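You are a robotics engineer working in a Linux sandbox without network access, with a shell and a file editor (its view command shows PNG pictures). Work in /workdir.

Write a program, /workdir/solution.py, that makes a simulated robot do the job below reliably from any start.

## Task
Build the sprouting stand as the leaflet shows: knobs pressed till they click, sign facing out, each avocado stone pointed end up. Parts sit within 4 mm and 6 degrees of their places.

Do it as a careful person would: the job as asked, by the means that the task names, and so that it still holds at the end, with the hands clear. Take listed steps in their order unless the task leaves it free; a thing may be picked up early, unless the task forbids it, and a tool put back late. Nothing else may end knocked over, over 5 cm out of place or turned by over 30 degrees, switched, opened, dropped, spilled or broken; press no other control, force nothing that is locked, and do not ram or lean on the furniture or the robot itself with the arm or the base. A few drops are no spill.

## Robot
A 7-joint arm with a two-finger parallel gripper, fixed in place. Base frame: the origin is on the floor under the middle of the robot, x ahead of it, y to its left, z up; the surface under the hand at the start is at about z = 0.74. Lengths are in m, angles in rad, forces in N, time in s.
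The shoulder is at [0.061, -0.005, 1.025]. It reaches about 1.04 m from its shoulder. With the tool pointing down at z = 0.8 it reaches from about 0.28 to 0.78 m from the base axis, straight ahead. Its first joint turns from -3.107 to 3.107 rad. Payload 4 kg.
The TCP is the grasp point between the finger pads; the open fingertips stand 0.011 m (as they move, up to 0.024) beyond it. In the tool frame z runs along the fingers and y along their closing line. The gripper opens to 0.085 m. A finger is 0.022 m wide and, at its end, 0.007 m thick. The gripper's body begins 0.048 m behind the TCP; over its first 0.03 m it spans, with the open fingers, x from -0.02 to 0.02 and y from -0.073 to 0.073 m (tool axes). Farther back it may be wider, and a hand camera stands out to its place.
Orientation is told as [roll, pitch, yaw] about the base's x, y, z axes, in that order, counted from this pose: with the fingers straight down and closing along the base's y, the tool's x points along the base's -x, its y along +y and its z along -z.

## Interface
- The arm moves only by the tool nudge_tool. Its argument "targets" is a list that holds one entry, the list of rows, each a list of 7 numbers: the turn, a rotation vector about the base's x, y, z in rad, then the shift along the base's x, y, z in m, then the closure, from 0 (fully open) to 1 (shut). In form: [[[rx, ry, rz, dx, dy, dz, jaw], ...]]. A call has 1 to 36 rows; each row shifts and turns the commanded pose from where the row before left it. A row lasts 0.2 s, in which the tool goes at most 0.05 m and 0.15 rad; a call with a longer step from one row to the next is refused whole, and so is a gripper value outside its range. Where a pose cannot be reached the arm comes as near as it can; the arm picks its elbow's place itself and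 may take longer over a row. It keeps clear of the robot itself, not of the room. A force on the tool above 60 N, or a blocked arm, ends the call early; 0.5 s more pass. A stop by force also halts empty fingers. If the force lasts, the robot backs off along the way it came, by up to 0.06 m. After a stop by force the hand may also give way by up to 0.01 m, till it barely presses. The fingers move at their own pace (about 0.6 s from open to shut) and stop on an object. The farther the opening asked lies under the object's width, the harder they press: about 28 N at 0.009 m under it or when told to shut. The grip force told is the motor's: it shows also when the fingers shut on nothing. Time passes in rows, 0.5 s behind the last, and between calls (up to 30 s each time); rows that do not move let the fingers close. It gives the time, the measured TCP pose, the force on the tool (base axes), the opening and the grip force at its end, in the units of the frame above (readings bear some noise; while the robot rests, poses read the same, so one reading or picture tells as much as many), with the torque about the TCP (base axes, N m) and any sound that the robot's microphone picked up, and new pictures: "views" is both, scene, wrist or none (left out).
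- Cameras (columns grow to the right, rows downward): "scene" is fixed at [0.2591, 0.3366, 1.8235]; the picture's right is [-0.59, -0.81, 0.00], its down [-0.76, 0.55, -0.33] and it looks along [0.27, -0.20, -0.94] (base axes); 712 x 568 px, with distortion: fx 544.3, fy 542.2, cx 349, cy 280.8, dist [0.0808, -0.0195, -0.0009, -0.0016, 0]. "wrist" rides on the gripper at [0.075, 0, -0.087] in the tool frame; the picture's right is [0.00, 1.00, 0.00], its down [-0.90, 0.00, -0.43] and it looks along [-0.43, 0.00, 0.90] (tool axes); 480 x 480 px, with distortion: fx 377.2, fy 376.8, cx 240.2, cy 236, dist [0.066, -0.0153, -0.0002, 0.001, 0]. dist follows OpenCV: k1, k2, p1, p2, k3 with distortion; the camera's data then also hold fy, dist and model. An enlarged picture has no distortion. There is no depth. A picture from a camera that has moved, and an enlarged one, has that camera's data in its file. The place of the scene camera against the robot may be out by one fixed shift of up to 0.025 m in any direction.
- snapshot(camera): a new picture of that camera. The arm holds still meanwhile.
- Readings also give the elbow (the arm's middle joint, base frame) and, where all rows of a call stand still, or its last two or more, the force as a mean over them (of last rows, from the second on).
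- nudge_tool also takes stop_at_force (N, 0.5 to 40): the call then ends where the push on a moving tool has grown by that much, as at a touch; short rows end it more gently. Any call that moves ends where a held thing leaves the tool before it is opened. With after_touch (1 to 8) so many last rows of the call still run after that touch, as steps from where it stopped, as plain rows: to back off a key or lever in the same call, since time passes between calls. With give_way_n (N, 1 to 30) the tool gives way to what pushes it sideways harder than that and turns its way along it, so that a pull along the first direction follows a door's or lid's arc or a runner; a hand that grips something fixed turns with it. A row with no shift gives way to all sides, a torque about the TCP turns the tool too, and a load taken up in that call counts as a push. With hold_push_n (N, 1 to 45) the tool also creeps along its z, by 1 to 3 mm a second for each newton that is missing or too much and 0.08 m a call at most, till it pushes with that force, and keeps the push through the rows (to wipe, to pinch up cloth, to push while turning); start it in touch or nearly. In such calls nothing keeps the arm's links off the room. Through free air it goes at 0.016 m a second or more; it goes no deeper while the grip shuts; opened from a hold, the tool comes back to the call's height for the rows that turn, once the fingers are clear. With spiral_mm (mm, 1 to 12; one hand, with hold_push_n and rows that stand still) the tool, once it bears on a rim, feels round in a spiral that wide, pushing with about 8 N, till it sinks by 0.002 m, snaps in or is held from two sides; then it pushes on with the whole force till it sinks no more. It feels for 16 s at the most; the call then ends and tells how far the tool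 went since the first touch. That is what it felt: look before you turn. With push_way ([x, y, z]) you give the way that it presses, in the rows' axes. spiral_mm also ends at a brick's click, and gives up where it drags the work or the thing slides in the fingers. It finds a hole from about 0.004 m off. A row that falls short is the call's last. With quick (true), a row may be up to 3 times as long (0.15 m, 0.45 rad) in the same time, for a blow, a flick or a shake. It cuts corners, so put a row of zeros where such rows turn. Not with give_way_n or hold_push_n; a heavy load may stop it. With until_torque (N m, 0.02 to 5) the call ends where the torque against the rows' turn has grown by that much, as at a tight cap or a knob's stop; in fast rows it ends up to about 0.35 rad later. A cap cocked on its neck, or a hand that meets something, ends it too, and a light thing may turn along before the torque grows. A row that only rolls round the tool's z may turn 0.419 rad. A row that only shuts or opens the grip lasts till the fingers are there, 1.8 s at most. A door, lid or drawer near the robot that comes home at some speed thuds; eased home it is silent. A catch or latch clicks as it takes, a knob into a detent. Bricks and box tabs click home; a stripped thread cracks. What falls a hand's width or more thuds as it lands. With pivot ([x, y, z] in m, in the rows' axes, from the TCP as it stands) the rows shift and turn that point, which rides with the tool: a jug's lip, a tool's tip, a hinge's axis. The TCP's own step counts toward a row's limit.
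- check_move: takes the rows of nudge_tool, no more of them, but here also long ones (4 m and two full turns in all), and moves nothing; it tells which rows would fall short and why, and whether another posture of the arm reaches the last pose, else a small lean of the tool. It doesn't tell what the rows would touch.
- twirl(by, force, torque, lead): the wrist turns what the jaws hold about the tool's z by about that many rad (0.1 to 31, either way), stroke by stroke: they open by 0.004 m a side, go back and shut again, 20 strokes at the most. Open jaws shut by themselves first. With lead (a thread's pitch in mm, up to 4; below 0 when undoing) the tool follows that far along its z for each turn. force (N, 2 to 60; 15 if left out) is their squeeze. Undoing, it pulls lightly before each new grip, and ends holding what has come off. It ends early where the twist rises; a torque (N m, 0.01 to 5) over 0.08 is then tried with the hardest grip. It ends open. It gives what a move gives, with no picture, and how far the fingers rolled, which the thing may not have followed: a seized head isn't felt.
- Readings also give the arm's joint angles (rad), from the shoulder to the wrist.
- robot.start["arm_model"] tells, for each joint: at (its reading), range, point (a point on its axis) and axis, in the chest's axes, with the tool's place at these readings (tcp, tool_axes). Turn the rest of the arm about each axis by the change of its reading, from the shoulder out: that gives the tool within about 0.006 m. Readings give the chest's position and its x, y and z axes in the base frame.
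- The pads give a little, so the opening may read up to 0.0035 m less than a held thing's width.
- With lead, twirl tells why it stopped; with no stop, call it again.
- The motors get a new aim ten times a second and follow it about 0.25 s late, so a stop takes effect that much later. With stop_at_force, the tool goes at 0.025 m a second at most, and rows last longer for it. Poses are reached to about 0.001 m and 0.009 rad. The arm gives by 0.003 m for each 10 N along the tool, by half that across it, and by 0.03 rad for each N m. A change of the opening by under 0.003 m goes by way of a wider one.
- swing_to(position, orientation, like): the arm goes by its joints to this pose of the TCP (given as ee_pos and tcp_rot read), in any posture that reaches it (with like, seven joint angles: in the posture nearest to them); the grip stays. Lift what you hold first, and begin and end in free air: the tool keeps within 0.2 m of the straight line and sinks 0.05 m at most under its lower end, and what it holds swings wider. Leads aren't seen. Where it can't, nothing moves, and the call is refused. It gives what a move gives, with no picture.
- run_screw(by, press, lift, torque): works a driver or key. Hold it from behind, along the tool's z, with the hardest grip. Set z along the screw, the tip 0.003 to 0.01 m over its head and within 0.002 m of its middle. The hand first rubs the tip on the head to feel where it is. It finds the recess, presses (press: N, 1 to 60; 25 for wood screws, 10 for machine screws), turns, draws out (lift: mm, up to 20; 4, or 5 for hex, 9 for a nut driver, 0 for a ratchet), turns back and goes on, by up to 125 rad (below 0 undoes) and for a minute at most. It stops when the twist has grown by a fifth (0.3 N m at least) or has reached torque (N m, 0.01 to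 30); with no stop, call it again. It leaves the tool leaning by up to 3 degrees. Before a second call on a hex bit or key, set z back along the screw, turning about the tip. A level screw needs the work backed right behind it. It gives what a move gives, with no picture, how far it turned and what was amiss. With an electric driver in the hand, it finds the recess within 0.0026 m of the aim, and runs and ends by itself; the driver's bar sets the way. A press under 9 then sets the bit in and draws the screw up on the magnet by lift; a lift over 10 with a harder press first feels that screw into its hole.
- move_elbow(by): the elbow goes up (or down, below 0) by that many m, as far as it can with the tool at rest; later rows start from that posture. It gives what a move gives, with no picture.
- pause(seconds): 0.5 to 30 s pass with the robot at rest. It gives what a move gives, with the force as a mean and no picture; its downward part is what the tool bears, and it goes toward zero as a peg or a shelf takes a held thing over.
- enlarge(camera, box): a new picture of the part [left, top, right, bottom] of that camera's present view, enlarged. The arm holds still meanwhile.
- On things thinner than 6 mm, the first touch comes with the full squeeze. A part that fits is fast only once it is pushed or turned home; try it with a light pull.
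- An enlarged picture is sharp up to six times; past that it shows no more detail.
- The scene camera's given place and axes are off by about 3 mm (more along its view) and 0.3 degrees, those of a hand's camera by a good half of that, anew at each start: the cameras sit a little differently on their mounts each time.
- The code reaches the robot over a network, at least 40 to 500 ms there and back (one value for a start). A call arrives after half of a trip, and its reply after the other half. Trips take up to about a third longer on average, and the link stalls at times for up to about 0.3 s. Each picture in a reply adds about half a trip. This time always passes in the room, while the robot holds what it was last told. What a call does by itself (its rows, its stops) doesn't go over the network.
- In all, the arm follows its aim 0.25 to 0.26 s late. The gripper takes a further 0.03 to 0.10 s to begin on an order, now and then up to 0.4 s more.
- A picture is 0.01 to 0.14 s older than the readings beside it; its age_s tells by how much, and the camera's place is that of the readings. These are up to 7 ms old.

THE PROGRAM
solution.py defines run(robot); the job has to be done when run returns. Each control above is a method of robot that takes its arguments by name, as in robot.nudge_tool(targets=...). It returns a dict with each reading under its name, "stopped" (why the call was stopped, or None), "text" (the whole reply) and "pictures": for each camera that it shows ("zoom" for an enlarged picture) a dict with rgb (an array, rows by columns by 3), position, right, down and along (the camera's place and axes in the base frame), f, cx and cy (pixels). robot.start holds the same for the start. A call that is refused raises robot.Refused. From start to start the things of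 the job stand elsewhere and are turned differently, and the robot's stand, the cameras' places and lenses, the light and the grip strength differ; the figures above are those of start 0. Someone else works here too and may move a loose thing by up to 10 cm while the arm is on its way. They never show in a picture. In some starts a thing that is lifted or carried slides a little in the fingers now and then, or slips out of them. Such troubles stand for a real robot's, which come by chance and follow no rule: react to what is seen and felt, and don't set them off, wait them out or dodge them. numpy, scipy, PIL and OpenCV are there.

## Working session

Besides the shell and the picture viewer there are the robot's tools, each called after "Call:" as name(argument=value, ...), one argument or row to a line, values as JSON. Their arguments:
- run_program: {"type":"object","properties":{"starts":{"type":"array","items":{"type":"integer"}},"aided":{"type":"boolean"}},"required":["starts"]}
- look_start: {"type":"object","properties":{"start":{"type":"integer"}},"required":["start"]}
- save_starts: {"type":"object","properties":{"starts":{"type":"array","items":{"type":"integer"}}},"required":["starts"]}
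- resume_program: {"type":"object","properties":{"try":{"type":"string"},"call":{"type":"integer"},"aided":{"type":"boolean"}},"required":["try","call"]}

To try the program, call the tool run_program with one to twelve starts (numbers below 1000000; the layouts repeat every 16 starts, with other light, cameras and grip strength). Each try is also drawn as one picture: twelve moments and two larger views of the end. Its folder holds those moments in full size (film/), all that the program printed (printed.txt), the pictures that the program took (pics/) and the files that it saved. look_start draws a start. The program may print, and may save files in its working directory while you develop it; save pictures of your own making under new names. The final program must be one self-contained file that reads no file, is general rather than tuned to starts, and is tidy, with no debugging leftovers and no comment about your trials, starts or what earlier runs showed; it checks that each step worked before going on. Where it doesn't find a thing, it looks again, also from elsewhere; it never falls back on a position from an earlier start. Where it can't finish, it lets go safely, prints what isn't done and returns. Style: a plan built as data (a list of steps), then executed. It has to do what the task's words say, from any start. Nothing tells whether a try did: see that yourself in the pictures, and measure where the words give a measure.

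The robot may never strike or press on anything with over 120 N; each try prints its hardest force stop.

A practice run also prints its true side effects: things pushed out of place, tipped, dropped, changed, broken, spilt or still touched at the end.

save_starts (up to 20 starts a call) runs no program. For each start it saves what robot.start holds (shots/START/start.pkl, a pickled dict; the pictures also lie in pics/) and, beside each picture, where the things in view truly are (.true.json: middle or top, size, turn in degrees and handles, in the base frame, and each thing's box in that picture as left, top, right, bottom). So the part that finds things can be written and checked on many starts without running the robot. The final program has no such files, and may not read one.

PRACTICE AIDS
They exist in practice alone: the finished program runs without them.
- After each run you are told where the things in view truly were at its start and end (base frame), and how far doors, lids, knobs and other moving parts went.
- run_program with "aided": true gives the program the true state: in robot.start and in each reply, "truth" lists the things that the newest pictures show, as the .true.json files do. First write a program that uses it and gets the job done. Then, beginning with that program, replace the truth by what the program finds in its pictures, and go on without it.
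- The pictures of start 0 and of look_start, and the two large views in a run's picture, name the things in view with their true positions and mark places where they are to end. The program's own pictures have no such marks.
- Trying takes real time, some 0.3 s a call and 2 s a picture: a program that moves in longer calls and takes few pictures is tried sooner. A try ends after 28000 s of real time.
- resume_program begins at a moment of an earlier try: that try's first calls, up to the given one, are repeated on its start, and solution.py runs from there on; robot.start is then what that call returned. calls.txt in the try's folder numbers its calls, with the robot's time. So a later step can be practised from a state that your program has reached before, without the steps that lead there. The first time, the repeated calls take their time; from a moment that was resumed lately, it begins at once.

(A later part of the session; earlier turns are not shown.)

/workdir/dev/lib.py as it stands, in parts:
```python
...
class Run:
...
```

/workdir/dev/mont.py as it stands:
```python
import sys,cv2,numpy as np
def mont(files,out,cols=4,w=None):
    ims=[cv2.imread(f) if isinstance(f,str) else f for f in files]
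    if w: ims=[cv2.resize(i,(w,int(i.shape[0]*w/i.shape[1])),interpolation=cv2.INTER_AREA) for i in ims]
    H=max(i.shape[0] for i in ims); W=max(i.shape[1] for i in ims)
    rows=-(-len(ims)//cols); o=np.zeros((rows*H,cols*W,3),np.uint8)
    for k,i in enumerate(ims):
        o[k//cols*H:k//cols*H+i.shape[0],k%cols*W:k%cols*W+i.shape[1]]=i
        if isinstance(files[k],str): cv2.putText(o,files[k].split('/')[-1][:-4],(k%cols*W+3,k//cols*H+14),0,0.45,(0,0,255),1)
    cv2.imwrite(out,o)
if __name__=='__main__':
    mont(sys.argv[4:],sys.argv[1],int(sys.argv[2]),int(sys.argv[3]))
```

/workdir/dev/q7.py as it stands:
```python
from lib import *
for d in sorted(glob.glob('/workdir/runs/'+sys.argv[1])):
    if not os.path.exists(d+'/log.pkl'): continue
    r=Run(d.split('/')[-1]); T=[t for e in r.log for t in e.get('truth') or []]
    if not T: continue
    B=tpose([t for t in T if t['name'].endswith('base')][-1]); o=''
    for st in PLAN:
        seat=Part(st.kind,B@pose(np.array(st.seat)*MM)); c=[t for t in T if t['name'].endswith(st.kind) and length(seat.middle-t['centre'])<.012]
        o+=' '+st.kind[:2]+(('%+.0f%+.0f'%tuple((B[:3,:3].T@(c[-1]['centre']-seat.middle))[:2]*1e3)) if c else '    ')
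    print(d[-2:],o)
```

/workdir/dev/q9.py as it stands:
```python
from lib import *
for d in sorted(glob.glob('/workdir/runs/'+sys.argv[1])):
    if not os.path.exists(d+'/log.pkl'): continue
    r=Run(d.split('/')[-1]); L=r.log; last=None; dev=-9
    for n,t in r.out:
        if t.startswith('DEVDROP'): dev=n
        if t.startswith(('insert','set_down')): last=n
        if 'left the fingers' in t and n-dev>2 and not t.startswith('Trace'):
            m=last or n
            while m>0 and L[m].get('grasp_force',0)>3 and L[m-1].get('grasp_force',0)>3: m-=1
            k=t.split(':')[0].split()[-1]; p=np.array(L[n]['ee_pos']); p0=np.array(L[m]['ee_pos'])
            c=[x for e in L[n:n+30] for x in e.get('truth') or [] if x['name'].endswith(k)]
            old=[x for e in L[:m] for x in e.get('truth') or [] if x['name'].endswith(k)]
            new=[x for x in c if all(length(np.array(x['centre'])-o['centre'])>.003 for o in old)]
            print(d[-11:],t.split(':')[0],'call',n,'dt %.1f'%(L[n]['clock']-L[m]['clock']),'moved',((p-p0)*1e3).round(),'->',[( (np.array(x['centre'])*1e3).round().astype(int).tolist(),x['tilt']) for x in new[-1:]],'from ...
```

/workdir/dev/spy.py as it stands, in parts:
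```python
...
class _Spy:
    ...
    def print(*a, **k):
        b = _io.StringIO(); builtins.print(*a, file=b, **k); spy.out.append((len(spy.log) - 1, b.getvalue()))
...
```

```bash
cd /workdir; cat src/k_build.py; cat dev/trace.py dev/spy.py
```

```text
# ---------------------------------------------------------------- the job

@dataclass(frozen=True)
class Step:
    """A part of this kind goes to the seat (mm in the base's frame), entry mm deep into or onto another."""
    name: str
    kind: str
    seat: tuple
    entry: float
    onto: str


ENDS, HOLES = {"left": -120, "right": 120}, {"middle": 0, "left": -72, "right": 72}
PLAN = [
    *(Step(f"{side} end board", "board", (x, 8, 12), 18, "base") for side, x in ENDS.items()),
    Step("sign", "sign", (0, -41.4, 12), 18, "base"),
    Step("deck", "deck", (0, 8, 82), 20, "board"),
    *(Step(f"{side} knob", "knob", (x, 8, 90), 12, "board") for side, x in ENDS.items()),
    *(Step(f"{side} beaker", "beaker", (x, 8, 30), 60, "deck") for side, x in HOLES.items()),
    *(Step(f"{side} collar", "collar", (x, 8, 114), 8, "beaker") for side, x in HOLES.items()),
    *(Step(f"{side} stone", "stone", (x, 8, 118), 14, "collar") for side, x in HOLES.items()),
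]
MOST_OFF, MOST_TILT = 4 * MM, 6 * DEG
SELF_CENTRING = ("knob", "collar", "stone")
PUSHES = {"board": (6, 12), "sign": (6, 12), "deck": (6,), "knob": (6, 12, 20), "beaker": (6,), "collar": (6,), "stone": (3,)}
MOST_ATTEMPTS = 9
FEELERS = [(0, 0), (0, 0), (1.5, 0), (-1.5, 0), (0, 1.5), (0, -1.5)]


class Builder:
    def __init__(self, robot):
        self.robot = robot
        self.arm, self.world = Arm(robot), World()
        self.pilot, self.planner = Pilot(self.arm, self.world), Planner(self.arm, self.world)
        self.eyes = Eyes(robot, self.arm, self.world, self.pilot)
        self.attempts = dict.fromkeys([*PLAN, None], 0)
        self.move = None

    def seat(self, step):
        return self.world.base.place @ pose(np.array(step.seat) * MM)

    def sits(self, part, step):
        """Whether the part is in this step's seat: well within the tolerances or, after several attempts, within them."""
        share = 0.83 if self.attempts[step] < 4 else 1
        seat = Part(step.kind, self.seat(step))
        twist = min(length(turn_of(place[:3, :3].T @ part.place[:3, :3])) for place in alike(step.kind, seat.place))
        return (length(part.middle - seat.middle) < (1.25 if step.kind in SELF_CENTRING else share) * MOST_OFF
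                and (angle_between(part.axis, UP) if part.shape.round else twist) < share * MOST_TILT)

    def open_steps(self):
        return [step for step in PLAN if not any(part.step is step for part in self.world.parts)]

    def execute(self):
        """Works on the first open step till none is left and a last look agrees."""
        self.eyes.get_bearings()
        in_doubt = False
        while True:
            step = next(iter(self.open_steps()), None)
            self.attempts[step] += 2 if self.eyes.at_a_loss else 1
            if self.attempts[step] > MOST_ATTEMPTS:
                raise Trouble("too many attempts")
            try:
                if in_doubt:
                    self.take_stock()
                    step, in_doubt = next(iter(self.open_steps()), None), False
                if step:
                    self.work_on(step)
                elif self.look_over_stand():
                    return
            except (Trouble, self.robot.Refused) as trouble:
                print(f"{step.name if step else 'last look'}: {trouble}")
                in_doubt = True

    def take_stock(self):
        """Frees the hand and finds all parts anew; a lost one may be in a seat, or part of the way in."""
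        self.free_hand()
        self.eyes.survey([Part(step.kind, raised(self.seat(step), share * step.entry * MM))
                          for step in PLAN for share in (0, 0.5, 1)])

    def work_on(self, step):
        seat = Part(step.kind, self.seat(step))
        loose = [part for part in self.world.of(step.kind) if not part.step]
        loose = [part for part in loose if overlap(part, seat)] or loose
        if self.eyes.missing(step.kind):
            raise Trouble(f"a {step.kind} is nowhere to be seen")
        part, clicks = loose[0], self.arm.clicks
        if not self.sits(part, step):
            self.move = self.planner.to_seat(loose, seat.place)
            part = self.move.part
            if part is None:
                self.world.parts = self.world.but(*loose)
                raise Trouble("found no way to take hold of it")
            if not self.pick_up(self.move):
                return
            clicks = self.arm.clicks
            if not overlap(Part(step.kind, self.move.goal), seat):
                return self.rest(part)
            self.insert(step, inverse(self.world.base.place) @ self.move.goal)
        if step.kind == "knob" and self.arm.clicks == clicks:
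            self.press(part)
        self.inspect(part, step)

    def hover(self, tool, part):
        """The pose over this grasp of the part from which the camera has it in view and the fingers are clear of it."""
        tips = apply(tool, [0, 0, fingertip(self.arm.opening)])[2] - PAD_HALF_WIDTH * abs(tool[2, 0])
        return self.arm.within_reach(shifted(tool, way_out(tool) * max(part.top + 0.025 - tips, 0.05)))

    def pick_up(self, move):
        """Grasps the part and lifts it; False if it turns out to have moved, so that the move needs planning anew."""
        arm, part = self.arm, move.part
        planned, spin = Part(part.kind, part.place), inverse(part.place) @ move.start
        arm.jaw = 1 - move.grip.opening(SPARE_BEFORE) / FULL_OPENING
        self.pilot.travel(self.hover(move.start @ move.hold, part))
        self.eyes.confirm(part)
        if np.abs(part.hull - planned.hull).max() > 8 * MM:
            return False
        move.start = part.place @ spin
        grasp = move.start @ move.hold
        over = self.hover(grasp, part)
        near = shifted(over, -0.018 * way_out(grasp))
        arm.go(near, step=0.02, rest=1)
        arm.trim(near, 0.7 * MM)
        self.world.parts.remove(part)
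        if not self.close_on(grasp, move.grip):
            self.planner.failed_grasps.append(grasp)
            arm.set_opening(move.grip.opening(SPARE_BEFORE))
            arm.go(over, step=0.02)
            raise Trouble(f"the fingers did not get hold of the {part.kind}")
        arm.holding = arm.opening
        self.pilot.load = Part(part.kind, shifted(inverse(move.hold), apply(inverse(arm.tool), grasp[:3, 3]) * [1, 0, 1]))
        arm.go(raised(grasp, 0.025), step=0.012)
        return True

    def close_on(self, grasp, grip):
        """Feels its way down to the grasp and squeezes; returns whether the fingers hold something of the grip's width."""
        arm = self.arm
        if not arm.move(grasp, step=0.005, stop_at_force=5):
            arm.trim(grasp, 0.8 * MM)
        elif length(arm.tool[:3, 3] - grasp[:3, 3]) > 3 * MM:
            return False
        else:
            arm.go(shifted(arm.tool, 0.7 * MM * way_out(grasp)))
        arm.set_opening(grip.opening(SQUEEZE))
        return max(grip.width - 5, 1.5) < arm.opening / MM < grip.width + 3

    def aim_at(self, step, goal, view):
        """The goal, shifted to suit how the parts that are to hold this one sit in their own play."""
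        shifts, held = [], Part(step.kind, view.tool @ self.pilot.load.place)
        for part in self.world.of(step.onto):
            if part.step and length((part.middle - goal[:3, 3])[:2]) < max(part.shape.size[0], held.shape.size[0]) / 2:
                part.place = fit(part, [view], freedom((1, 1, 0), (0, 0, 0.3)), [*self.world.but(part), held],
                                 (3, 2, 1.5)).place
                shifts.append((part.place - self.seat(part.step))[:3, 3] * [1, 1, 0])
        return shifted(goal, np.mean(shifts, axis=0)) if shifts else goal

    def insert(self, step, goal_on_base):
        """Takes the load to its seat, lowers it till it bears there, and lets go."""
        arm, load, entry = self.arm, self.pilot.load, step.entry * MM
        self.pilot.travel(raised(self.world.base.place @ goal_on_base @ inverse(load.place), entry + 0.02))
        for feeler in FEELERS:
            if abs(arm.opening - arm.holding) > 2.2 * MM:
                raise Trouble("it has worked loose in the fingers")
            view = self.eyes.confirm(self.world.base)
            put = self.aim_at(step, self.world.base.place @ goal_on_base, view) @ inverse(load.place)
            put = shifted(put, about_z(heading(put)) @ [*feeler, 0] * MM)
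            over, ready, clicks = raised(put, entry + 0.02), raised(put, entry + 0.004), arm.clicks
            if length((over - arm.aim)[:3, 3]) > 0.02:
                self.pilot.travel(over)
                continue
            arm.go(ready, step=0.005, rest=1, stop_at_force=6)
            arm.trim(ready)
            for push in PUSHES[step.kind]:
                arm.move(raised(put, -0.012), step=0.0005 * min(push, 6), stop_at_force=push)
                short = arm.tool[2, 3] - put[2, 3]
                if arm.clicks > clicks if step.kind == "knob" else short < 2.5 * MM:
                    break
                if short > entry - 1.5 * MM and push > 6:
                    break
            if short < (3 * MM if step.kind == "deck" else 0.55 * entry):
                return self.let_go(raised(arm.tool @ load.place, -short))
            arm.go(over, step=0.015, rest=2)
        raise Trouble("it does not go in")

    def set_down(self, goal):
        """Puts the load on the table, or back where it came from."""
        arm, load = self.arm, self.pilot.load
        self.pilot.travel(raised(goal @ inverse(load.place), 0.035))
        self.eyes.measure_load(self.eyes.snap())
        put = goal @ inverse(load.place)
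        arm.go(raised(put, 0.025), step=0.012, rest=1)
        arm.trim(raised(put, 0.025))
        arm.move(raised(put, -0.006), step=0.0025, stop_at_force=3)
        self.let_go(raised(arm.tool @ load.place, put[2, 3] - arm.tool[2, 3]))

    def rest(self, part):
        """Sets the load down on its way to the seat; a round part is looked for again, as it may roll."""
        self.set_down(self.move.goal)
        if part.shape.round:
            self.world.parts.remove(part)
            self.eyes.examine(part, plain=False)

    def let_go(self, place):
        arm, move = self.arm, self.move
        move.part.place = place
        self.world.parts.append(move.part)
        arm.holding = self.pilot.load = None
        arm.set_opening(move.grip.opening(SPARE_AFTER))
        arm.go(self.hover(arm.tool, move.part), step=0.02, rest=2)

    def press(self, knob):
        """Presses on the knob with the shut fingers till it clicks or goes no further."""
        arm, clicks = self.arm, self.arm.clicks
        tips = apply(knob.place, [0, 0, knob.shape.size[2]])
        tools = [pose(tips - fingertip(0) * axes[:, 2], axes) for axes in
                 (tool_axes(yaw * DEG, lean * DEG) for yaw in range(0, 360, 15) for lean in (-20, -10, 0, 10, 20))]
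        tool = min(tools, key=lambda tool: self.planner.awkwardness(tool) + self.planner.crowding(tool, 0, knob))
        self.pilot.travel(raised(tool, 0.03))
        arm.set_opening(0)
        for push in (12, 25):
            arm.move(raised(tool, -0.015), step=0.003, stop_at_force=push)
            if arm.clicks > clicks:
                break
        arm.go(raised(tool, 0.05), step=0.02)
        arm.set_opening(0.05, rest=2)

    def inspect(self, part, step):
        """Measures a part that should be seated, and counts its step as done if it is."""
        eyes, others = self.eyes, self.world.but(part)
        views = (eyes.measure_axis(part) if part.kind == "stone" else
                 list(eyes.look_around(part, 2, (45, 55), 0.24)) if part.kind == "sign" else []) or [eyes.snap()]
        motions = freedom((2, 2, 2), (0, 0, 0)) if part.kind == "stone" else freedom((2, 2, 1), (0.5, 0.5, 1))
        fits = [fit(part, views, motions, others)]
        if support(fits[0], views, others) < 0.7 * SURE[part.kind]:
            to_seat = Part(step.kind, self.seat(step)).middle - part.middle
            fits += [fit(Part(part.kind, shifted(part.place, to_seat + np.array([x, y, 0]) * MM)), views, motions, others)
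                     for x, y in FEELERS[1:]]
        part.place = max(fits, key=lambda fitted: support(fitted, views, others)).place
        if support(part, views, others) < 0.5 * SURE[part.kind]:
            self.world.parts.remove(part)
            raise Trouble(f"the {part.kind} is not in its seat")
        if part.kind == "sign":
            eyes.read_sign(part, views)
        part.step = step if self.sits(part, step) else None

    def look_over_stand(self):
        """A last look at what lies on top; returns whether all is in its place."""
        views = list(self.eyes.look_around(self.world.of("deck")[0], 3, (45, 55), 0.3))
        self.eyes.review(views)
        for stone in self.world.of("stone"):
            if not self.sits(fit(stone, views, freedom((2, 2, 2), (8, 8, 0)), self.world.but(stone)), stone.step):
                self.inspect(stone, stone.step)
        return not self.open_steps()

    def free_hand(self):
        """Puts back what the hand still holds, and rises clear of everything."""
        arm = self.arm
        if arm.holding:
            self.set_down(self.move.start)
        self.pilot.load = None
        arm.aim = arm.tool.copy()
        arm.move(arm.within_reach(raised(arm.tool, np.clip(self.world.table + 0.25 - arm.tool[2, 3], 0.005, 0.15))), step=0.025)
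        arm.set_opening(FULL_OPENING)


def run(robot):
    builder = Builder(robot)
    try:
        builder.execute()
    except (Trouble, robot.Refused) as trouble:
        print(f"Giving up: {trouble}")
    try:
        builder.free_hand()
    except (Trouble, robot.Refused) as trouble:
        print(f"Could not clear the hand: {trouble}")
    undone = [step.name for step in builder.open_steps()]
    print("Not done: " + ", ".join(undone) if undone else "The stand is built.")

# ---- dev tracing
import time as _t, copy as _copy
NOTES=[]
np.set_printoptions(precision=1,suppress=True,linewidth=170)
def _short(x):
    if isinstance(x,Part): return f"{x.kind}({x.middle[0]*1e3:.1f},{x.middle[1]*1e3:.1f},{x.middle[2]*1e3:.1f} y{heading(x.place)/DEG:.1f} t{angle_between(x.axis,UP)/DEG:.1f})"
    if isinstance(x,Step): return x.name
    if isinstance(x,Move): return f"Move({x.cost:.1f} {_short(x.part)} w{x.grip.width} lean{np.arctan2(x.hold[2,0],-x.hold[2,2])/DEG:.0f}{f'r{x.grip.roll}x{x.grip.x}' if x.grip.roll or x.grip.x else ''})" if x.part else 'None'
    if isinstance(x,View): return f"v{x.n}"
    if isinstance(x,(list,tuple)): return '['+' '.join(_short(y) for y in x[:3])+('..' if len(x)>3 else '')+']'
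    if isinstance(x,np.ndarray): return str(x[:3,3]*1e3) if x.shape==(4,4) else '#'
    if isinstance(x,float): return f'{x:.2f}'
    return str(x)[:20]
def _wrap(owner,name,after=False,state=False):
    f=getattr(owner,name) if not isinstance(owner,dict) else owner[name]
    def g(*a,**k):
        args=a if isinstance(owner,dict) else a[1:]
        txt=' '.join(_short(x) for x in args); t0=_t.process_time()
        if state: NOTES.append((name,len(SPY.log)-1,_state(a[0]),txt))
        if not after: print(name,txt)
        r=f(*a,**k)
        if after: print(' ',name,txt,'->',_short(r),' '.join(_short(x) for x in args[:1] if isinstance(x,Part) and _short(x) not in txt),f'{_t.process_time()-t0:.1f}s')
        return r
    if isinstance(owner,dict): owner[name]=g
    else: setattr(owner,name,g)
def _state(o):
    w=o.world; e=getattr(o,'eyes',o); ld=e.pilot.load
    return dict(parts=[(p.kind,p.place.copy(),PLAN.index(p.step) if p.step else None) for p in w.parts],mount=e.camera.mount.copy(),grey=e.camera.grey,table=w.table,area=w.area,load=ld and (ld.kind,ld.place.copy()))
_snap=Eyes.snap
def _snap2(s):
    v=_snap(s); v.n=len(SPY.log)-1; return v
Eyes.snap=_snap2
for _n in ('work_on','pick_up','insert','set_down','press','look_over_stand','free_hand'): _wrap(Builder,_n,state=True)
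for _n in ('inspect','aim_at'): _wrap(Builder,_n,True,True)
for _n in ('survey','examine','review','find_all'): _wrap(Eyes,_n,state=True)
for _n in ('relocate','read_sign'): _wrap(Eyes,_n,True,True)
_ml=Eyes.measure_load
def _ml2(s,v):
    if s.pilot.load is None: return []
    NOTES.append(('measure_load',len(SPY.log)-1,_state(s),''))
    b=Part(s.pilot.load.kind,v.tool@s.pilot.load.place); _depth[0]+=1; r=_ml(s,v); _depth[0]-=1
    print('  load',_short(r[0]),'shift',v.tool[:3,:3].T@(r[0].middle-b.middle)*1e3,'turn',v.tool[:3,:3].T@turn_of(r[0].place@inverse(b.place))/DEG,'support %.2f'%_b(r[0],[v])); return r
Eyes.measure_load=_ml2
_b=support; _depth=[0]
def support(p,v,o=(),unseen=0.0,riders=()):
    r=_b(p,v,o,unseen,riders)
    if not _depth[0]: print('   support',_short(p),_short(float(r)))
    return r
_s=search
def search(kind,views,table,others,tier,area):
    _depth[0]+=1; t0=_t.process_time()
    try: r=_s(kind,views,table,others,tier,area)
    finally: _depth[0]-=1
    print('   search',kind,tier,' '.join(f'{s:.2f}@{p.middle[0]*1e3:.0f},{p.middle[1]*1e3:.0f},{p.middle[2]*1e3:.0f}t{angle_between(p.axis,UP)/DEG:.0f}' for s,p in r[:5]),f'{_t.process_time()-t0:.1f}s'); return r


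# ================================================================ development harness
cv2.setNumThreads(1)
import pickle as _pickle, sys as _sys, io as _io, time as _time, traceback as _tb
class _Spy:
    def __init__(s, robot, hide):
        s.r = robot; s.hide = hide; s.Refused = robot.Refused; s.log = []; s.out = []
        s.start = s.keep('start', {}, robot.start)
    def keep(s, name, kw, r):
        e = {k: v for k, v in r.items() if k not in ('pictures', 'text')}
        e['call'] = name; e['kw'] = kw; e['cpu'] = _time.process_time()
        e['pictures'] = {k: {a: b for a, b in v.items() if a != 'rgb'} for k, v in (r.get('pictures') or {}).items()}
        e['text'] = '\n'.join(l for l in r['text'].split('\n') if not l.startswith('truth'))
        s.log.append(e); s.truth = r.get('truth')
        return {k: v for k, v in r.items() if not (s.hide and k == 'truth')}
    def __getattr__(s, name):
        def f(**kw):
            if _time.process_time() > globals().get('BUDGET', 1500): raise RuntimeError('dev budget used up')
            try: r = getattr(s.r, name)(**kw)
            except s.Refused as e:
                s.log.append(dict(call=name, kw=kw, refused=str(e), pictures={})); raise
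            return s.keep(name, kw, r)
        return f
_inner = run
def run(robot):
    global print, SPY
    spy = SPY = _Spy(robot, globals().get('HIDE', True))
    import builtins
    def print(*a, **k):
        b = _io.StringIO(); builtins.print(*a, file=b, **k); spy.out.append((len(spy.log) - 1, b.getvalue()))
    try: _inner(spy)
    except Exception: print(_tb.format_exc())
    finally:
        _pickle.dump(dict(log=spy.log, out=spy.out, notes=globals().get('NOTES')), open('log.pkl', 'wb'))
        open('out.txt', 'w').write(''.join(f'[{n}] {t}' for n, t in spy.out))
        builtins.print(spy.out[-1][1][-200:] if spy.out else '')
```

```bash
cd /workdir; for s in 62 63 64 65; do echo == $s; grep -E "^\[[0-9]+\] ([a-z ]+: |Giving|Traceback|set_down|press|survey)" runs/023_start$s/out.txt | cut -c1-150; done; cd dev; export OMP_NUM_THREADS=1 OPENBLAS_NUM_THREADS=1; timeout 200 python q7.py '023*'; timeout 200 python q9.py '023*'
```

```text
== 62
== 63
[160] left knob: the part left the fingers
[162] survey [board(576.3,346.7,796.8 y-88.7 t0.0) board(576.3,346.7,805.8 y-88.7 t0.0) board(576.3,346.7,814.8 y-88.7 t0.0)..]
[226] set_down [370.2 475.  750.6]
[390] middle stone: the part left the fingers
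[392] survey [board(576.3,346.4,796.8 y-88.8 t0.0) board(576.3,346.4,805.8 y-88.8 t0.0) board(576.3,346.4,814.8 y-88.8 t0.0)..]
== 64
== 65
[309] middle stone: the part left the fingers
[311] survey [board(585.4,174.3,797.1 y-167.0 t0.0) board(585.4,174.3,806.1 y-167.0 t0.0) board(585.4,174.3,815.1 y-167.0 t0.0)..]
[352] middle stone: the part left the fingers
[354] survey [board(585.5,174.3,797.1 y-167.0 t0.0) board(585.5,174.3,806.1 y-167.0 t0.0) board(585.5,174.3,815.1 y-167.0 t0.0)..]
62  bo+0+0 bo-1+0 si-1+1 de+0+0 kn+0+0 kn-1+0 be-1-1 be+0-0 be-1-1 co-1-1 co-1+0 co-1+0 st-1-1 st-1+0 st-1+0
63  bo+0+0 bo+0+1 si+1+1 de+0-0 kn+0+0 kn+0+1 be+0-1 be+0-1 be-1+1 co-1+0 co+0+0 co-1+1 st-1+0 st+0+0 st-1+1
64  bo-0-0 bo-0+0 si-1+1 de-0+1 kn-0-0 kn-0+0 be-1+1 be-0+2 be-1-1 co-1+1 co-0+1 co-0-1 st-1+1 st-0+1 st-0-1
65  bo-0+0 bo+1+1 si-0+1 de+0+1 kn-0+0 kn+1+1 be-1+0 be-1-0 be-0+1 co-1+1 co-1+1 co-0+1 st-1+1 st-1+1 st+0+2
023_start63 left knob call 160 dt 48.3 moved [-223. -144.   26.] -> [([453, 86, 752], 115)] from [684. 225. 767.]
023_start63 middle stone call 390 dt 7.7 moved [ 88. -75. 132.] -> [([473, 317, 763], 0)] from [410. 375. 781.]
023_start65 middle stone call 309 dt 4.8 moved [  7. -72. 129.] -> [([472, 323, 757], 106)] from [470. 306. 782.]
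023_start65 middle stone call 352 dt 4.7 moved [ -81. -102.  150.] -> [([661, 256, 757], 112)] from [628. 321. 786.]
```

Call:
run_program(
  starts=[66,67,68,69,70,71],
  aided=true,
)

```text
start 66: the program ran to its end; ended at 828 s after 412 calls; force stops 0; side effects: none; picture: runs/024_start66/film.png
truly, at the start (base frame, m): slotted oak base middle [0.553, 0.291, 0.755], turned -92.0 degrees; end board middle [0.459, 0.61, 0.79], turned -33.0 degrees; end board middle [0.501, 0.583, 0.79], turned -33.0 degrees; chalk sign middle [0.416, 0.639, 0.774], turned -123.0 degrees; holed deck middle [0.677, 0.287, 0.758], turned -95.0 degrees; clear beaker middle [0.329, 0.155, 0.786], turned 172.0 degrees; sprouting collar middle [0.405, 0.273, 0.75], turned -6.0 degrees; avocado stone middle [0.394, 0.46, 0.763], turned 6.0 degrees; clear beaker middle [0.708, 0.081, 0.786], turned -72.0 degrees; sprouting collar middle [0.604, 0.066, 0.75], turned -13.0 degrees; avocado stone middle [0.57, 0.48, 0.767], turned -90.0 degrees; clear beaker middle [0.437, 0.068, 0.786], turned 130.0 degrees; sprouting collar middle [0.598, -0.029, 0.75], turned 75.0 degrees; avocado stone middle [0.699, 0.597, 0.763], turned -2.0 degrees; wooden knob middle [0.42, 0.394, 0.75], turned -136.0 degrees; wooden knob middle [0.513, 0.07, 0.75], turned -174.0 degrees
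truly, at the end (base frame, m): slotted oak base middle [0.553, 0.291, 0.755], turned -92.0 degrees; end board middle [0.566, 0.411, 0.797], turned -92.0 degrees; end board middle [0.558, 0.171, 0.797], turned -92.0 degrees; chalk sign middle [0.512, 0.292, 0.781], turned -92.0 degrees; holed deck middle [0.563, 0.291, 0.826], turned -92.0 degrees; clear beaker middle [0.565, 0.362, 0.816], turned 20.0 degrees; sprouting collar middle [0.561, 0.219, 0.864], turned 157.0 degrees; avocado stone middle [0.563, 0.291, 0.881], turned -176.0 degrees; clear beaker middle [0.56, 0.219, 0.816], turned -178.0 degrees; sprouting collar middle [0.565, 0.363, 0.864], turned 180.0 degrees; avocado stone middle [0.565, 0.363, 0.881], turned 72.0 degrees; clear beaker middle [0.562, 0.29, 0.816], turned -127.0 degrees; sprouting collar middle [0.563, 0.291, 0.864], turned -152.0 degrees; avocado stone middle [0.561, 0.219, 0.881], turned -95.0 degrees; wooden knob middle [0.566, 0.411, 0.841], turned -79.0 degrees; wooden knob middle [0.558, 0.171, 0.841], turned -131.0 degrees
The stand is built.

start 67: the program ran to its end; ended at 758 s after 397 calls; force stops 0; side effects: none; picture: runs/024_start67/film.png
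truly, at the start (base frame, m): slotted oak base middle [0.49, 0.185, 0.755], turned -135.0 degrees; end board middle [0.561, 0.52, 0.79], turned 1.0 degrees; end board middle [0.611, 0.521, 0.79], turned 1.0 degrees; chalk sign middle [0.509, 0.519, 0.774], turned -89.0 degrees; holed deck middle [0.701, 0.109, 0.758], turned -96.0 degrees; clear beaker middle [0.62, -0.098, 0.786], turned 153.0 degrees; sprouting collar middle [0.539, -0.064, 0.75], turned 157.0 degrees; avocado stone middle [0.33, 0.368, 0.763], turned 8.0 degrees; clear beaker middle [0.808, -0.187, 0.786], turned -37.0 degrees; sprouting collar middle [0.337, -0.023, 0.75], turned -2.0 degrees; avocado stone middle [0.639, 0.403, 0.767], turned -77.0 degrees; clear beaker middle [0.768, -0.069, 0.786], turned 87.0 degrees; sprouting collar middle [0.685, -0.172, 0.75], turned -88.0 degrees; avocado stone middle [0.693, 0.542, 0.763], turned -44.0 degrees; wooden knob middle [0.3, 0.095, 0.75], turned 98.0 degrees; wooden knob middle [0.431, -0.003, 0.75], turned 55.0 degrees
truly, at the end (base frame, m): slotted oak base middle [0.49, 0.185, 0.755], turned -135.0 degrees; end board middle [0.579, 0.265, 0.797], turned 45.0 degrees; end board middle [0.411, 0.094, 0.797], turned -134.0 degrees; chalk sign middle [0.461, 0.214, 0.781], turned -134.0 degrees; holed deck middle [0.494, 0.18, 0.826], turned 46.0 degrees; clear beaker middle [0.494, 0.179, 0.816], turned -87.0 degrees; sprouting collar middle [0.546, 0.231, 0.864], turned -34.0 degrees; avocado stone middle [0.493, 0.18, 0.881], turned 158.0 degrees; clear beaker middle [0.444, 0.128, 0.816], turned 83.0 degrees; sprouting collar middle [0.445, 0.129, 0.864], turned 44.0 degrees; avocado stone middle [0.445, 0.129, 0.881], turned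 -122.0 degrees; clear beaker middle [0.546, 0.231, 0.816], turned 118.0 degrees; sprouting collar middle [0.493, 0.18, 0.864], turned -103.0 degrees; avocado stone middle [0.546, 0.231, 0.881], turned 32.0 degrees; wooden knob middle [0.411, 0.094, 0.841], turned 55.0 degrees; wooden knob middle [0.579, 0.265, 0.841], turned 70.0 degrees
The stand is built.

start 68: the program ran to its end; ended at 800 s after 398 calls; force stops 0; side effects: none; picture: runs/024_start68/film.png
truly, at the start (base frame, m): slotted oak base middle [0.415, 0.165, 0.755], turned -60.0 degrees; end board middle [0.558, 0.523, 0.79], turned 14.0 degrees; end board middle [0.607, 0.535, 0.79], turned 14.0 degrees; chalk sign middle [0.508, 0.51, 0.774], turned -76.0 degrees; holed deck middle [0.685, 0.175, 0.758], turned -90.0 degrees; clear beaker middle [0.533, -0.096, 0.786], turned 142.0 degrees; sprouting collar middle [0.9, -0.074, 0.75], turned 103.0 degrees; avocado stone middle [0.467, 0.38, 0.767], turned -93.0 degrees; clear beaker middle [0.619, -0.016, 0.786], turned -55.0 degrees; sprouting collar middle [0.715, -0.044, 0.75], turned 94.0 degrees; avocado stone middle [0.533, 0.376, 0.767], turned -93.0 degrees; clear beaker middle [0.74, -0.214, 0.786], turned 87.0 degrees; sprouting collar middle [0.578, 0.117, 0.75], turned 93.0 degrees; avocado stone middle [0.669, 0.387, 0.763], turned 46.0 degrees; wooden knob middle [0.319, -0.068, 0.75], turned -135.0 degrees; wooden knob middle [0.535, -0.017, 0.75], turned 5.0 degrees
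truly, at the end (base frame, m): slotted oak base middle [0.415, 0.165, 0.755], turned -60.0 degrees; end board middle [0.362, 0.273, 0.797], turned 120.0 degrees; end board middle [0.482, 0.065, 0.797], turned -60.0 degrees; chalk sign middle [0.379, 0.145, 0.781], turned -60.0 degrees; holed deck middle [0.421, 0.169, 0.826], turned 120.0 degrees; clear beaker middle [0.386, 0.23, 0.816], turned 37.0 degrees; sprouting collar middle [0.457, 0.108, 0.864], turned 163.0 degrees; avocado stone middle [0.422, 0.169, 0.881], turned -3.0 degrees; clear beaker middle [0.421, 0.168, 0.816], turned -175.0 degrees; sprouting collar middle [0.422, 0.169, 0.864], turned 123.0 degrees; avocado stone middle [0.386, 0.231, 0.881], turned -108.0 degrees; clear beaker middle [0.457, 0.107, 0.816], turned -63.0 degrees; sprouting collar middle [0.386, 0.231, 0.864], turned -56.0 degrees; avocado stone middle [0.457, 0.108, 0.881], turned 90.0 degrees; wooden knob middle [0.482, 0.065, 0.841], turned -165.0 degrees; wooden knob middle [0.362, 0.273, 0.841], turned -160.0 degrees
The stand is built.

start 69: the program ran to its end; ended at 948 s after 449 calls; force stops 0; side effects: none; picture: runs/024_start69/film.png
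truly, at the start (base frame, m): slotted oak base middle [0.469, 0.234, 0.755], turned -165.0 degrees; end board middle [0.566, 0.537, 0.79], turned -21.0 degrees; end board middle [0.612, 0.518, 0.79], turned -21.0 degrees; chalk sign middle [0.518, 0.556, 0.774], turned -111.0 degrees; holed deck middle [0.694, 0.192, 0.758], turned -92.0 degrees; clear beaker middle [0.548, 0.008, 0.786], turned 66.0 degrees; sprouting collar middle [0.536, -0.081, 0.75], turned -11.0 degrees; avocado stone middle [0.482, 0.412, 0.767], turned -89.0 degrees; clear beaker middle [0.379, 0.062, 0.786], turned -3.0 degrees; sprouting collar middle [0.645, -0.03, 0.75], turned -24.0 degrees; avocado stone middle [0.548, 0.413, 0.767], turned -89.0 degrees; clear beaker middle [0.495, 0.077, 0.786], turned 95.0 degrees; sprouting collar middle [0.724, -0.148, 0.75], turned 114.0 degrees; avocado stone middle [0.708, 0.45, 0.763], turned -171.0 degrees; wooden knob middle [0.46, 0.005, 0.75], turned 89.0 degrees; wooden knob middle [0.381, -0.113, 0.75], turned -178.0 degrees
truly, at the end (base frame, m): slotted oak base middle [0.47, 0.234, 0.755], turned -165.0 degrees; end board middle [0.587, 0.257, 0.797], turned -165.0 degrees; end board middle [0.355, 0.196, 0.797], turned 15.0 degrees; chalk sign middle [0.459, 0.273, 0.781], turned -165.0 degrees; holed deck middle [0.471, 0.227, 0.826], turned 15.0 degrees; clear beaker middle [0.47, 0.227, 0.816], turned -99.0 degrees; sprouting collar middle [0.542, 0.246, 0.864], turned 123.0 degrees; avocado stone middle [0.471, 0.228, 0.881], turned -89.0 degrees; clear beaker middle [0.401, 0.207, 0.816], turned 161.0 degrees; sprouting collar middle [0.402, 0.207, 0.864], turned 56.0 degrees; avocado stone middle [0.542, 0.246, 0.881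], turned -104.0 degrees; clear beaker middle [0.541, 0.245, 0.816], turned -100.0 degrees; sprouting collar middle [0.471, 0.228, 0.864], turned -67.0 degrees; avocado stone middle [0.402, 0.207, 0.881], turned 144.0 degrees; wooden knob middle [0.588, 0.257, 0.841], turned -31.0 degrees; wooden knob middle [0.355, 0.196, 0.841], turned 122.0 degrees
The stand is built.

start 70: the program ran to its end; ended at 849 s after 392 calls; force stops 0; side effects: none; picture: runs/024_start70/film.png
truly, at the start (base frame, m): slotted oak base middle [0.392, 0.225, 0.755], turned -171.0 degrees; end board middle [0.445, 0.52, 0.79], turned 25.0 degrees; end board middle [0.49, 0.541, 0.79], turned 25.0 degrees; chalk sign middle [0.398, 0.498, 0.774], turned -65.0 degrees; holed deck middle [0.685, 0.156, 0.758], turned -87.0 degrees; clear beaker middle [0.761, -0.199, 0.786], turned -164.0 degrees; sprouting collar middle [0.516, -0.097, 0.75], turned -163.0 degrees; avocado stone middle [0.489, 0.393, 0.767], turned -88.0 degrees; clear beaker middle [0.68, -0.172, 0.786], turned -171.0 degrees; sprouting collar middle [0.388, 0.096, 0.75], turned -104.0 degrees; avocado stone middle [0.555, 0.395, 0.767], turned -88.0 degrees; clear beaker middle [0.67, -0.07, 0.786], turned -101.0 degrees; sprouting collar middle [0.748, -0.109, 0.75], turned 0.0 degrees; avocado stone middle [0.706, 0.392, 0.763], turned -13.0 degrees; wooden knob middle [0.605, -0.002, 0.75], turned 179.0 degrees; wooden knob middle [0.569, 0.254, 0.75], turned -7.0 degrees
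truly, at the end (base frame, m): slotted oak base middle [0.392, 0.225, 0.755], turned -171.0 degrees; end board middle [0.512, 0.235, 0.797], turned 9.0 degrees; end board middle [0.275, 0.199, 0.797], turned 9.0 degrees; chalk sign middle [0.385, 0.265, 0.781], turned -172.0 degrees; holed deck middle [0.394, 0.216, 0.826], turned 9.0 degrees; clear beaker middle [0.323, 0.206, 0.816], turned 40.0 degrees; sprouting collar middle [0.394, 0.216, 0.864], turned -35.0 degrees; avocado stone middle [0.394, 0.216, 0.881], turned -4.0 degrees; clear beaker middle [0.394, 0.217, 0.816], turned 92.0 degrees; sprouting collar middle [0.324, 0.206, 0.864], turned -110.0 degrees; avocado stone middle [0.466, 0.227, 0.881], turned -35.0 degrees; clear beaker middle [0.465, 0.227, 0.816], turned 163.0 degrees; sprouting collar middle [0.466, 0.227, 0.864], turned 114.0 degrees; avocado stone middle [0.323, 0.206, 0.881], turned -49.0 degrees; wooden knob middle [0.512, 0.235, 0.841], turned 67.0 degrees; wooden knob middle [0.275, 0.199, 0.841], turned 138.0 degrees
The stand is built.

start 71: the program ran to its end; ended at 849 s after 428 calls; force stops 0; side effects: none; picture: runs/024_start71/film.png
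truly, at the start (base frame, m): slotted oak base middle [0.522, 0.295, 0.755], turned -91.0 degrees; end board middle [0.461, 0.606, 0.79], turned -2.0 degrees; end board middle [0.511, 0.604, 0.79], turned -2.0 degrees; chalk sign middle [0.409, 0.608, 0.774], turned -92.0 degrees; holed deck middle [0.709, 0.354, 0.757], turned -92.0 degrees; clear beaker middle [0.366, 0.349, 0.786], turned 163.0 degrees; sprouting collar middle [0.591, -0.033, 0.75], turned -89.0 degrees; avocado stone middle [0.418, 0.479, 0.767], turned -88.0 degrees; clear beaker middle [0.706, 0.05, 0.786], turned -98.0 degrees; sprouting collar middle [0.58, 0.076, 0.75], turned -40.0 degrees; avocado stone middle [0.484, 0.481, 0.767], turned -88.0 degrees; clear beaker middle [0.843, -0.02, 0.786], turned 35.0 degrees; sprouting collar middle [0.462, 0.068, 0.75], turned 4.0 degrees; avocado stone middle [0.656, 0.623, 0.763], turned -50.0 degrees; wooden knob middle [0.42, 0.149, 0.75], turned -6.0 degrees; wooden knob middle [0.376, 0.087, 0.75], turned -94.0 degrees
truly, at the end (base frame, m): slotted oak base middle [0.522, 0.295, 0.755], turned -91.0 degrees; end board middle [0.533, 0.414, 0.797], turned 89.0 degrees; end board middle [0.527, 0.174, 0.797], turned 89.0 degrees; chalk sign middle [0.482, 0.295, 0.781], turned -91.0 degrees; holed deck middle [0.53, 0.294, 0.826], turned 88.0 degrees; clear beaker middle [0.533, 0.365, 0.816], turned -94.0 degrees; sprouting collar middle [0.532, 0.366, 0.864], turned 30.0 degrees; avocado stone middle [0.53, 0.292, 0.881], turned 31.0 degrees; clear beaker middle [0.529, 0.293, 0.816], turned 22.0 degrees; sprouting collar middle [0.53, 0.292, 0.864], turned 153.0 degrees; avocado stone middle [0.532, 0.366, 0.881], turned 46.0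 degrees; clear beaker middle [0.528, 0.221, 0.816], turned 109.0 degrees; sprouting collar middle [0.528, 0.221, 0.864], turned -164.0 degrees; avocado stone middle [0.528, 0.221, 0.881], turned -112.0 degrees; wooden knob middle [0.533, 0.414, 0.841], turned 96.0 degrees; wooden knob middle [0.527, 0.174, 0.84], turned -97.0 degrees
The stand is built.
```

```bash
cd /workdir; cat > dev/rep.sh <<'E'
#!/bin/bash
cd /workdir
for d in runs/$1_start*; do echo == $d; grep -E "^\[[0-9]+\] ([a-z ]+: |Giving|Traceback|set_down|press)" $d/out.txt | cut -c1-150; done
cd dev; export OMP_NUM_THREADS=1 OPENBLAS_NUM_THREADS=1; timeout 200 python q7.py "$1*"; timeout 200 python q9.py "$1*"
E
chmod +x dev/rep.sh; dev/rep.sh 024; cat dev/q7.py
```

```text
== runs/024_start66
== runs/024_start67
== runs/024_start68
== runs/024_start69
[291] left collar: the part left the fingers
== runs/024_start70
== runs/024_start71
66  bo-0+1 bo-0+1 si+0+0 de-0+2 kn-0+1 kn-0+1 be+1+1 be+1+2 be-0+2 co-0+2 co-0+1 co-0+3 st-0+2 st-0+1 st-0+3
67  bo+0-2 bo+0+0 si-0+0 de+1-2 kn+0-2 kn+0+0 be+1-1 be-0-1 be+1-0 co+1-2 co-0-1 co-1-0 st+1-2 st-0-1 st-1-0
68  bo-0+0 bo+0+0 si-1+0 de-0-1 kn-0+0 kn+0+0 be+0-1 be+1-1 be-1-1 co+0+0 co+0-0 co-2-0 st+0+0 st+0-0 st-2-0
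69  bo+1+0 bo+1-1 si+1+1 de+1-1 kn+0+0 kn+1-1 be+2-1 be+1-0 be+2+0 co+1-2 co-1-1 co+1+0 st+1-2 st-1-1 st+1+0
70  bo-0+1 bo-0-1 si+1+1 de-1+1 kn-0+1 kn-0-1 be-1+0 be-0+1 be-1-0 co-1+1 co-1+2 co-2+0 st-1+1 st-1+2 st-1-0
71  bo+1+1 bo+1-1 si+1+1 de+1+0 kn+1+1 kn+1-1 be+2-1 be+2+2 be+2-1 co+3+0 co+1+1 co+2-1 st+3+0 st+1+1 st+2-1
024_start69 left collar call 291 dt 3.9 moved [-24. 123.  25.] -> [([635, 17, 750], 0)] from [645. -30. 764.]
from lib import *
for d in sorted(glob.glob('/workdir/runs/'+sys.argv[1])):
    if not os.path.exists(d+'/log.pkl'): continue
    r=Run(d.split('/')[-1]); T=[t for e in r.log for t in e.get('truth') or []]
    if not T: continue
    B=tpose([t for t in T if t['name'].endswith('base')][-1]); o=''
    for st in PLAN:
        seat=Part(st.kind,B@pose(np.array(st.seat)*MM)); c=[t for t in T if t['name'].endswith(st.kind) and length(seat.middle-t['centre'])<.012]
        o+=' '+st.kind[:2]+(('%+.0f%+.0f'%tuple((B[:3,:3].T@(c[-1]['centre']-seat.middle))[:2]*1e3)) if c else '    ')
    print(d[-2:],o)
```

```bash
cd /workdir/dev; export OMP_NUM_THREADS=1 OPENBLAS_NUM_THREADS=1; cat lib.py | head -80; python - <<'E'
from lib import *
r=Run('024_start71')
T=[t for e in r.log for t in e.get('truth') or []]
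for k in ('base','stone','collar','sign'): print([t for t in T if t['name'].endswith(k)][-1])
E
```

```text
import glob,pickle,sys,os,time
_src=''.join(open(f).read() for f in sorted(glob.glob('/workdir/src/*.py')))
open('/workdir/dev/_all.py','w').write(_src) if not os.path.exists('/workdir/dev/_all.py') or open('/workdir/dev/_all.py').read()!=_src else None
sys.path.insert(0,'/workdir/dev')
from _all import *
import _all
from mont import mont
np.set_printoptions(precision=2,suppress=True,linewidth=170)
class Run:
    def __init__(s,pat):
        s.d=sorted(glob.glob('/workdir/runs/'+pat))[-1]; L=pickle.load(open(s.d+'/log.pkl','rb'))
        s.log,s.notes,s.out=L['log'],L['notes'],L['out']; s.camera=Camera(); s.cache={}
        s.files=dict(zip([n for n,e in enumerate(s.log) if n and e['pictures']],[f for f in sorted(glob.glob(s.d+'/pics/*.png'),key=lambda f:int(f.split('/')[-1].split('_')[0])) if '/000_' not in f]))
    def state(s,n):
        while 'ee_pos' not in s.log[n]: n-=1
        e=s.log[n]; return pose(e['ee_pos'],Rotation.from_euler('xyz',e['tcp_rot']).as_matrix()@FINGERS_DOWN),e['grip_width']
    def picture(s,n):
        k,p=list(s.log[n]['pictures'].items())[-1]
        return dict(p,rgb=cv2.imread(s.files[n])[...,::-1].copy())
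    def view(s,n):
        if n not in s.cache: s.cache[n]=View(s.camera,s.picture(n),*s.state(n)); s.cache[n].n=n
        return s.cache[n]
    def tagged(s,tag): return [n for t,n in s.notes if t==tag]
    def truth(s,ns,kind):
        res=[]
        for n in np.atleast_1d(ns):
            for t in s.log[n].get('truth') or []:
                if t['name'].endswith(kind) and all(length(np.array(t['centre'])-r['centre'])>.01 for r in res): res.append(t)
        return res
def tpose(t): return pose([*t['centre'][:2],t['centre'][2]-t['size'][2]/2],about_z(t['yaw']*DEG))
def draw(view,items,box=None,scale=3,mask=False,gain=1):
    """items: (kind,pose)"""
    im=np.clip(view.rgb[...,::-1]*gain,0,255).astype(np.uint8).copy()
    if mask: im[~view.free]=im[~view.free]//2+np.array([80,0,80],np.uint8)
    P=[]
    for k,T in items:
        sh=SHAPES[k] if isinstance(k,str) else k
        p,_=sh.edges(apply(inverse(T),view.eye[:3,3]),view.pixel_size(T[:3,3])*4); P.append(view.project(apply(T,p)))
    if box is None:
        u=P[0]; c=(u.min(0)+u.max(0))/2; h=max(np.ptp(u,axis=0).max()/2*1.25,25); box=(c[0]-h,c[1]-h,c[0]+h,c[1]+h); scale=scale*80/h
    M=np.array([[scale,0,-box[0]*scale],[0,scale,-box[1]*scale]],float)
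    o=cv2.warpAffine(im,M,(int(round((box[2]-box[0])*scale)),int(round((box[3]-box[1])*scale))),flags=cv2.INTER_CUBIC)
    for u in P:
        for x,y in u@M[:,:2].T+M[:,2]:
            if abs(x)<1e4 and abs(y)<1e4: cv2.circle(o,(int(x*8),int(y*8)),8,(255,0,255),-1,cv2.LINE_AA,3)
    cv2.putText(o,str(getattr(view,'n','')),(3,14),0,.5,(0,255,255),1)
    return o
RUNS=['010_start%d'%n for n in range(16,28)]
def calibrated(pat):
    r=Run(pat); ns=r.tagged('survey')+r.tagged('cal'); r.camera.balance([r.view(n) for n in r.tagged('survey')])
    r.base=calibrate(r.camera,Part('base',tpose(r.truth(ns,'base')[0])),[r.view(n) for n in ns]); return r
def true_world(r,clutter=True):
    ns=r.tagged('survey'); V=[r.view(n) for n in ns]; w=World(); w.table=r.base.place[2,3]; w.area=table_area(V,w.table)
    w.parts=[r.base]+[Part(k,tpose(t)) for k in SHAPES if k not in('base','rack') for t in r.truth([0]+ns,k)]
    b=min(w.of('board'),key=lambda p:p.middle[0]); T=b.place@pose([-.0017,0,-.005]); w.parts.append(Part('rack',T))
    d=w.of('deck')[0]; d.place=search('deck',V,w,[],0,w.around(d.middle,.02))[0][1].place
    if clutter: w.map_clutter(V+[r.view(n) for n in r.tagged('cal')])
    return w
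def show_map(w,s=2):
    c=cv2.applyColorMap((np.sqrt(w.clutter/.3).clip(0,1)*255).astype(np.uint8),cv2.COLORMAP_JET); c[w.clutter==0]=40; c[w.heights(w.parts)>0]=255
    return cv2.resize(c[::-1,::-1],None,fx=s,fy=s,interpolation=0)
class FakeRobot:
    def __init__(s,start): s.start=start
def restore(r,n,name=None):
    """Builder with the state of the last note at or before call n"""
    note=[x for x in r.notes if x[1]<=n and (name is None or x[0]==name)][-1]; st=note[2]
    b=Builder(FakeRobot(r.log[0])); w=b.world; w.table,w.area=st['table'],st['area']
    w.parts=[Part(k,p.copy(),None if i is None else PLAN[i]) for k,p,i in st['parts']]
    r.camera.mount,r.camera.grey=st['mount'].copy(),st['grey']; b.eyes.camera=r.camera
    b.pilot.load=st['load'] and Part(st['load'][0],st['load'][1].copy())
    b.arm.tool,b.arm.opening=r.state(note[1]); b.arm.aim=b.arm.tool.copy()
    return b
def shots(r,a=0,b=1e9): return [n for n in r.files if a<=n<=b]
def nearest_truth(r,n,part):
    for m in range(n,max(n-3,-1),-1):
        c=[t for t in r.log[m].get('truth') or [] if t['name'].endswith(part.kind)]
        if c: return min(c,key=lambda t:length(part.middle-t['centre']))
{'name': 'slotted oak base', 'centre': [0.522, 0.295, 0.755], 'size': [0.284, 0.112, 0.03], 'yaw': -91.0, 'tilt': 0, 'foot_top_z': [0.74, 0.77]}
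{'name': 'avocado stone', 'centre': [0.528, 0.221, 0.881], 'size': [0.038, 0.038, 0.046], 'yaw': -112.0, 'tilt': 1, 'foot_top_z': [0.858, 0.905]}
{'name': 'sprouting collar', 'centre': [0.528, 0.221, 0.864], 'size': [0.054, 0.054, 0.02], 'yaw': -164.0, 'tilt': 0, 'foot_top_z': [0.854, 0.874]}
{'name': 'chalk sign', 'centre': [0.482, 0.295, 0.781], 'size': [0.08, 0.004, 0.058], 'yaw': -91.0, 'tilt': 0, 'foot_top_z': [0.752, 0.81]}
```

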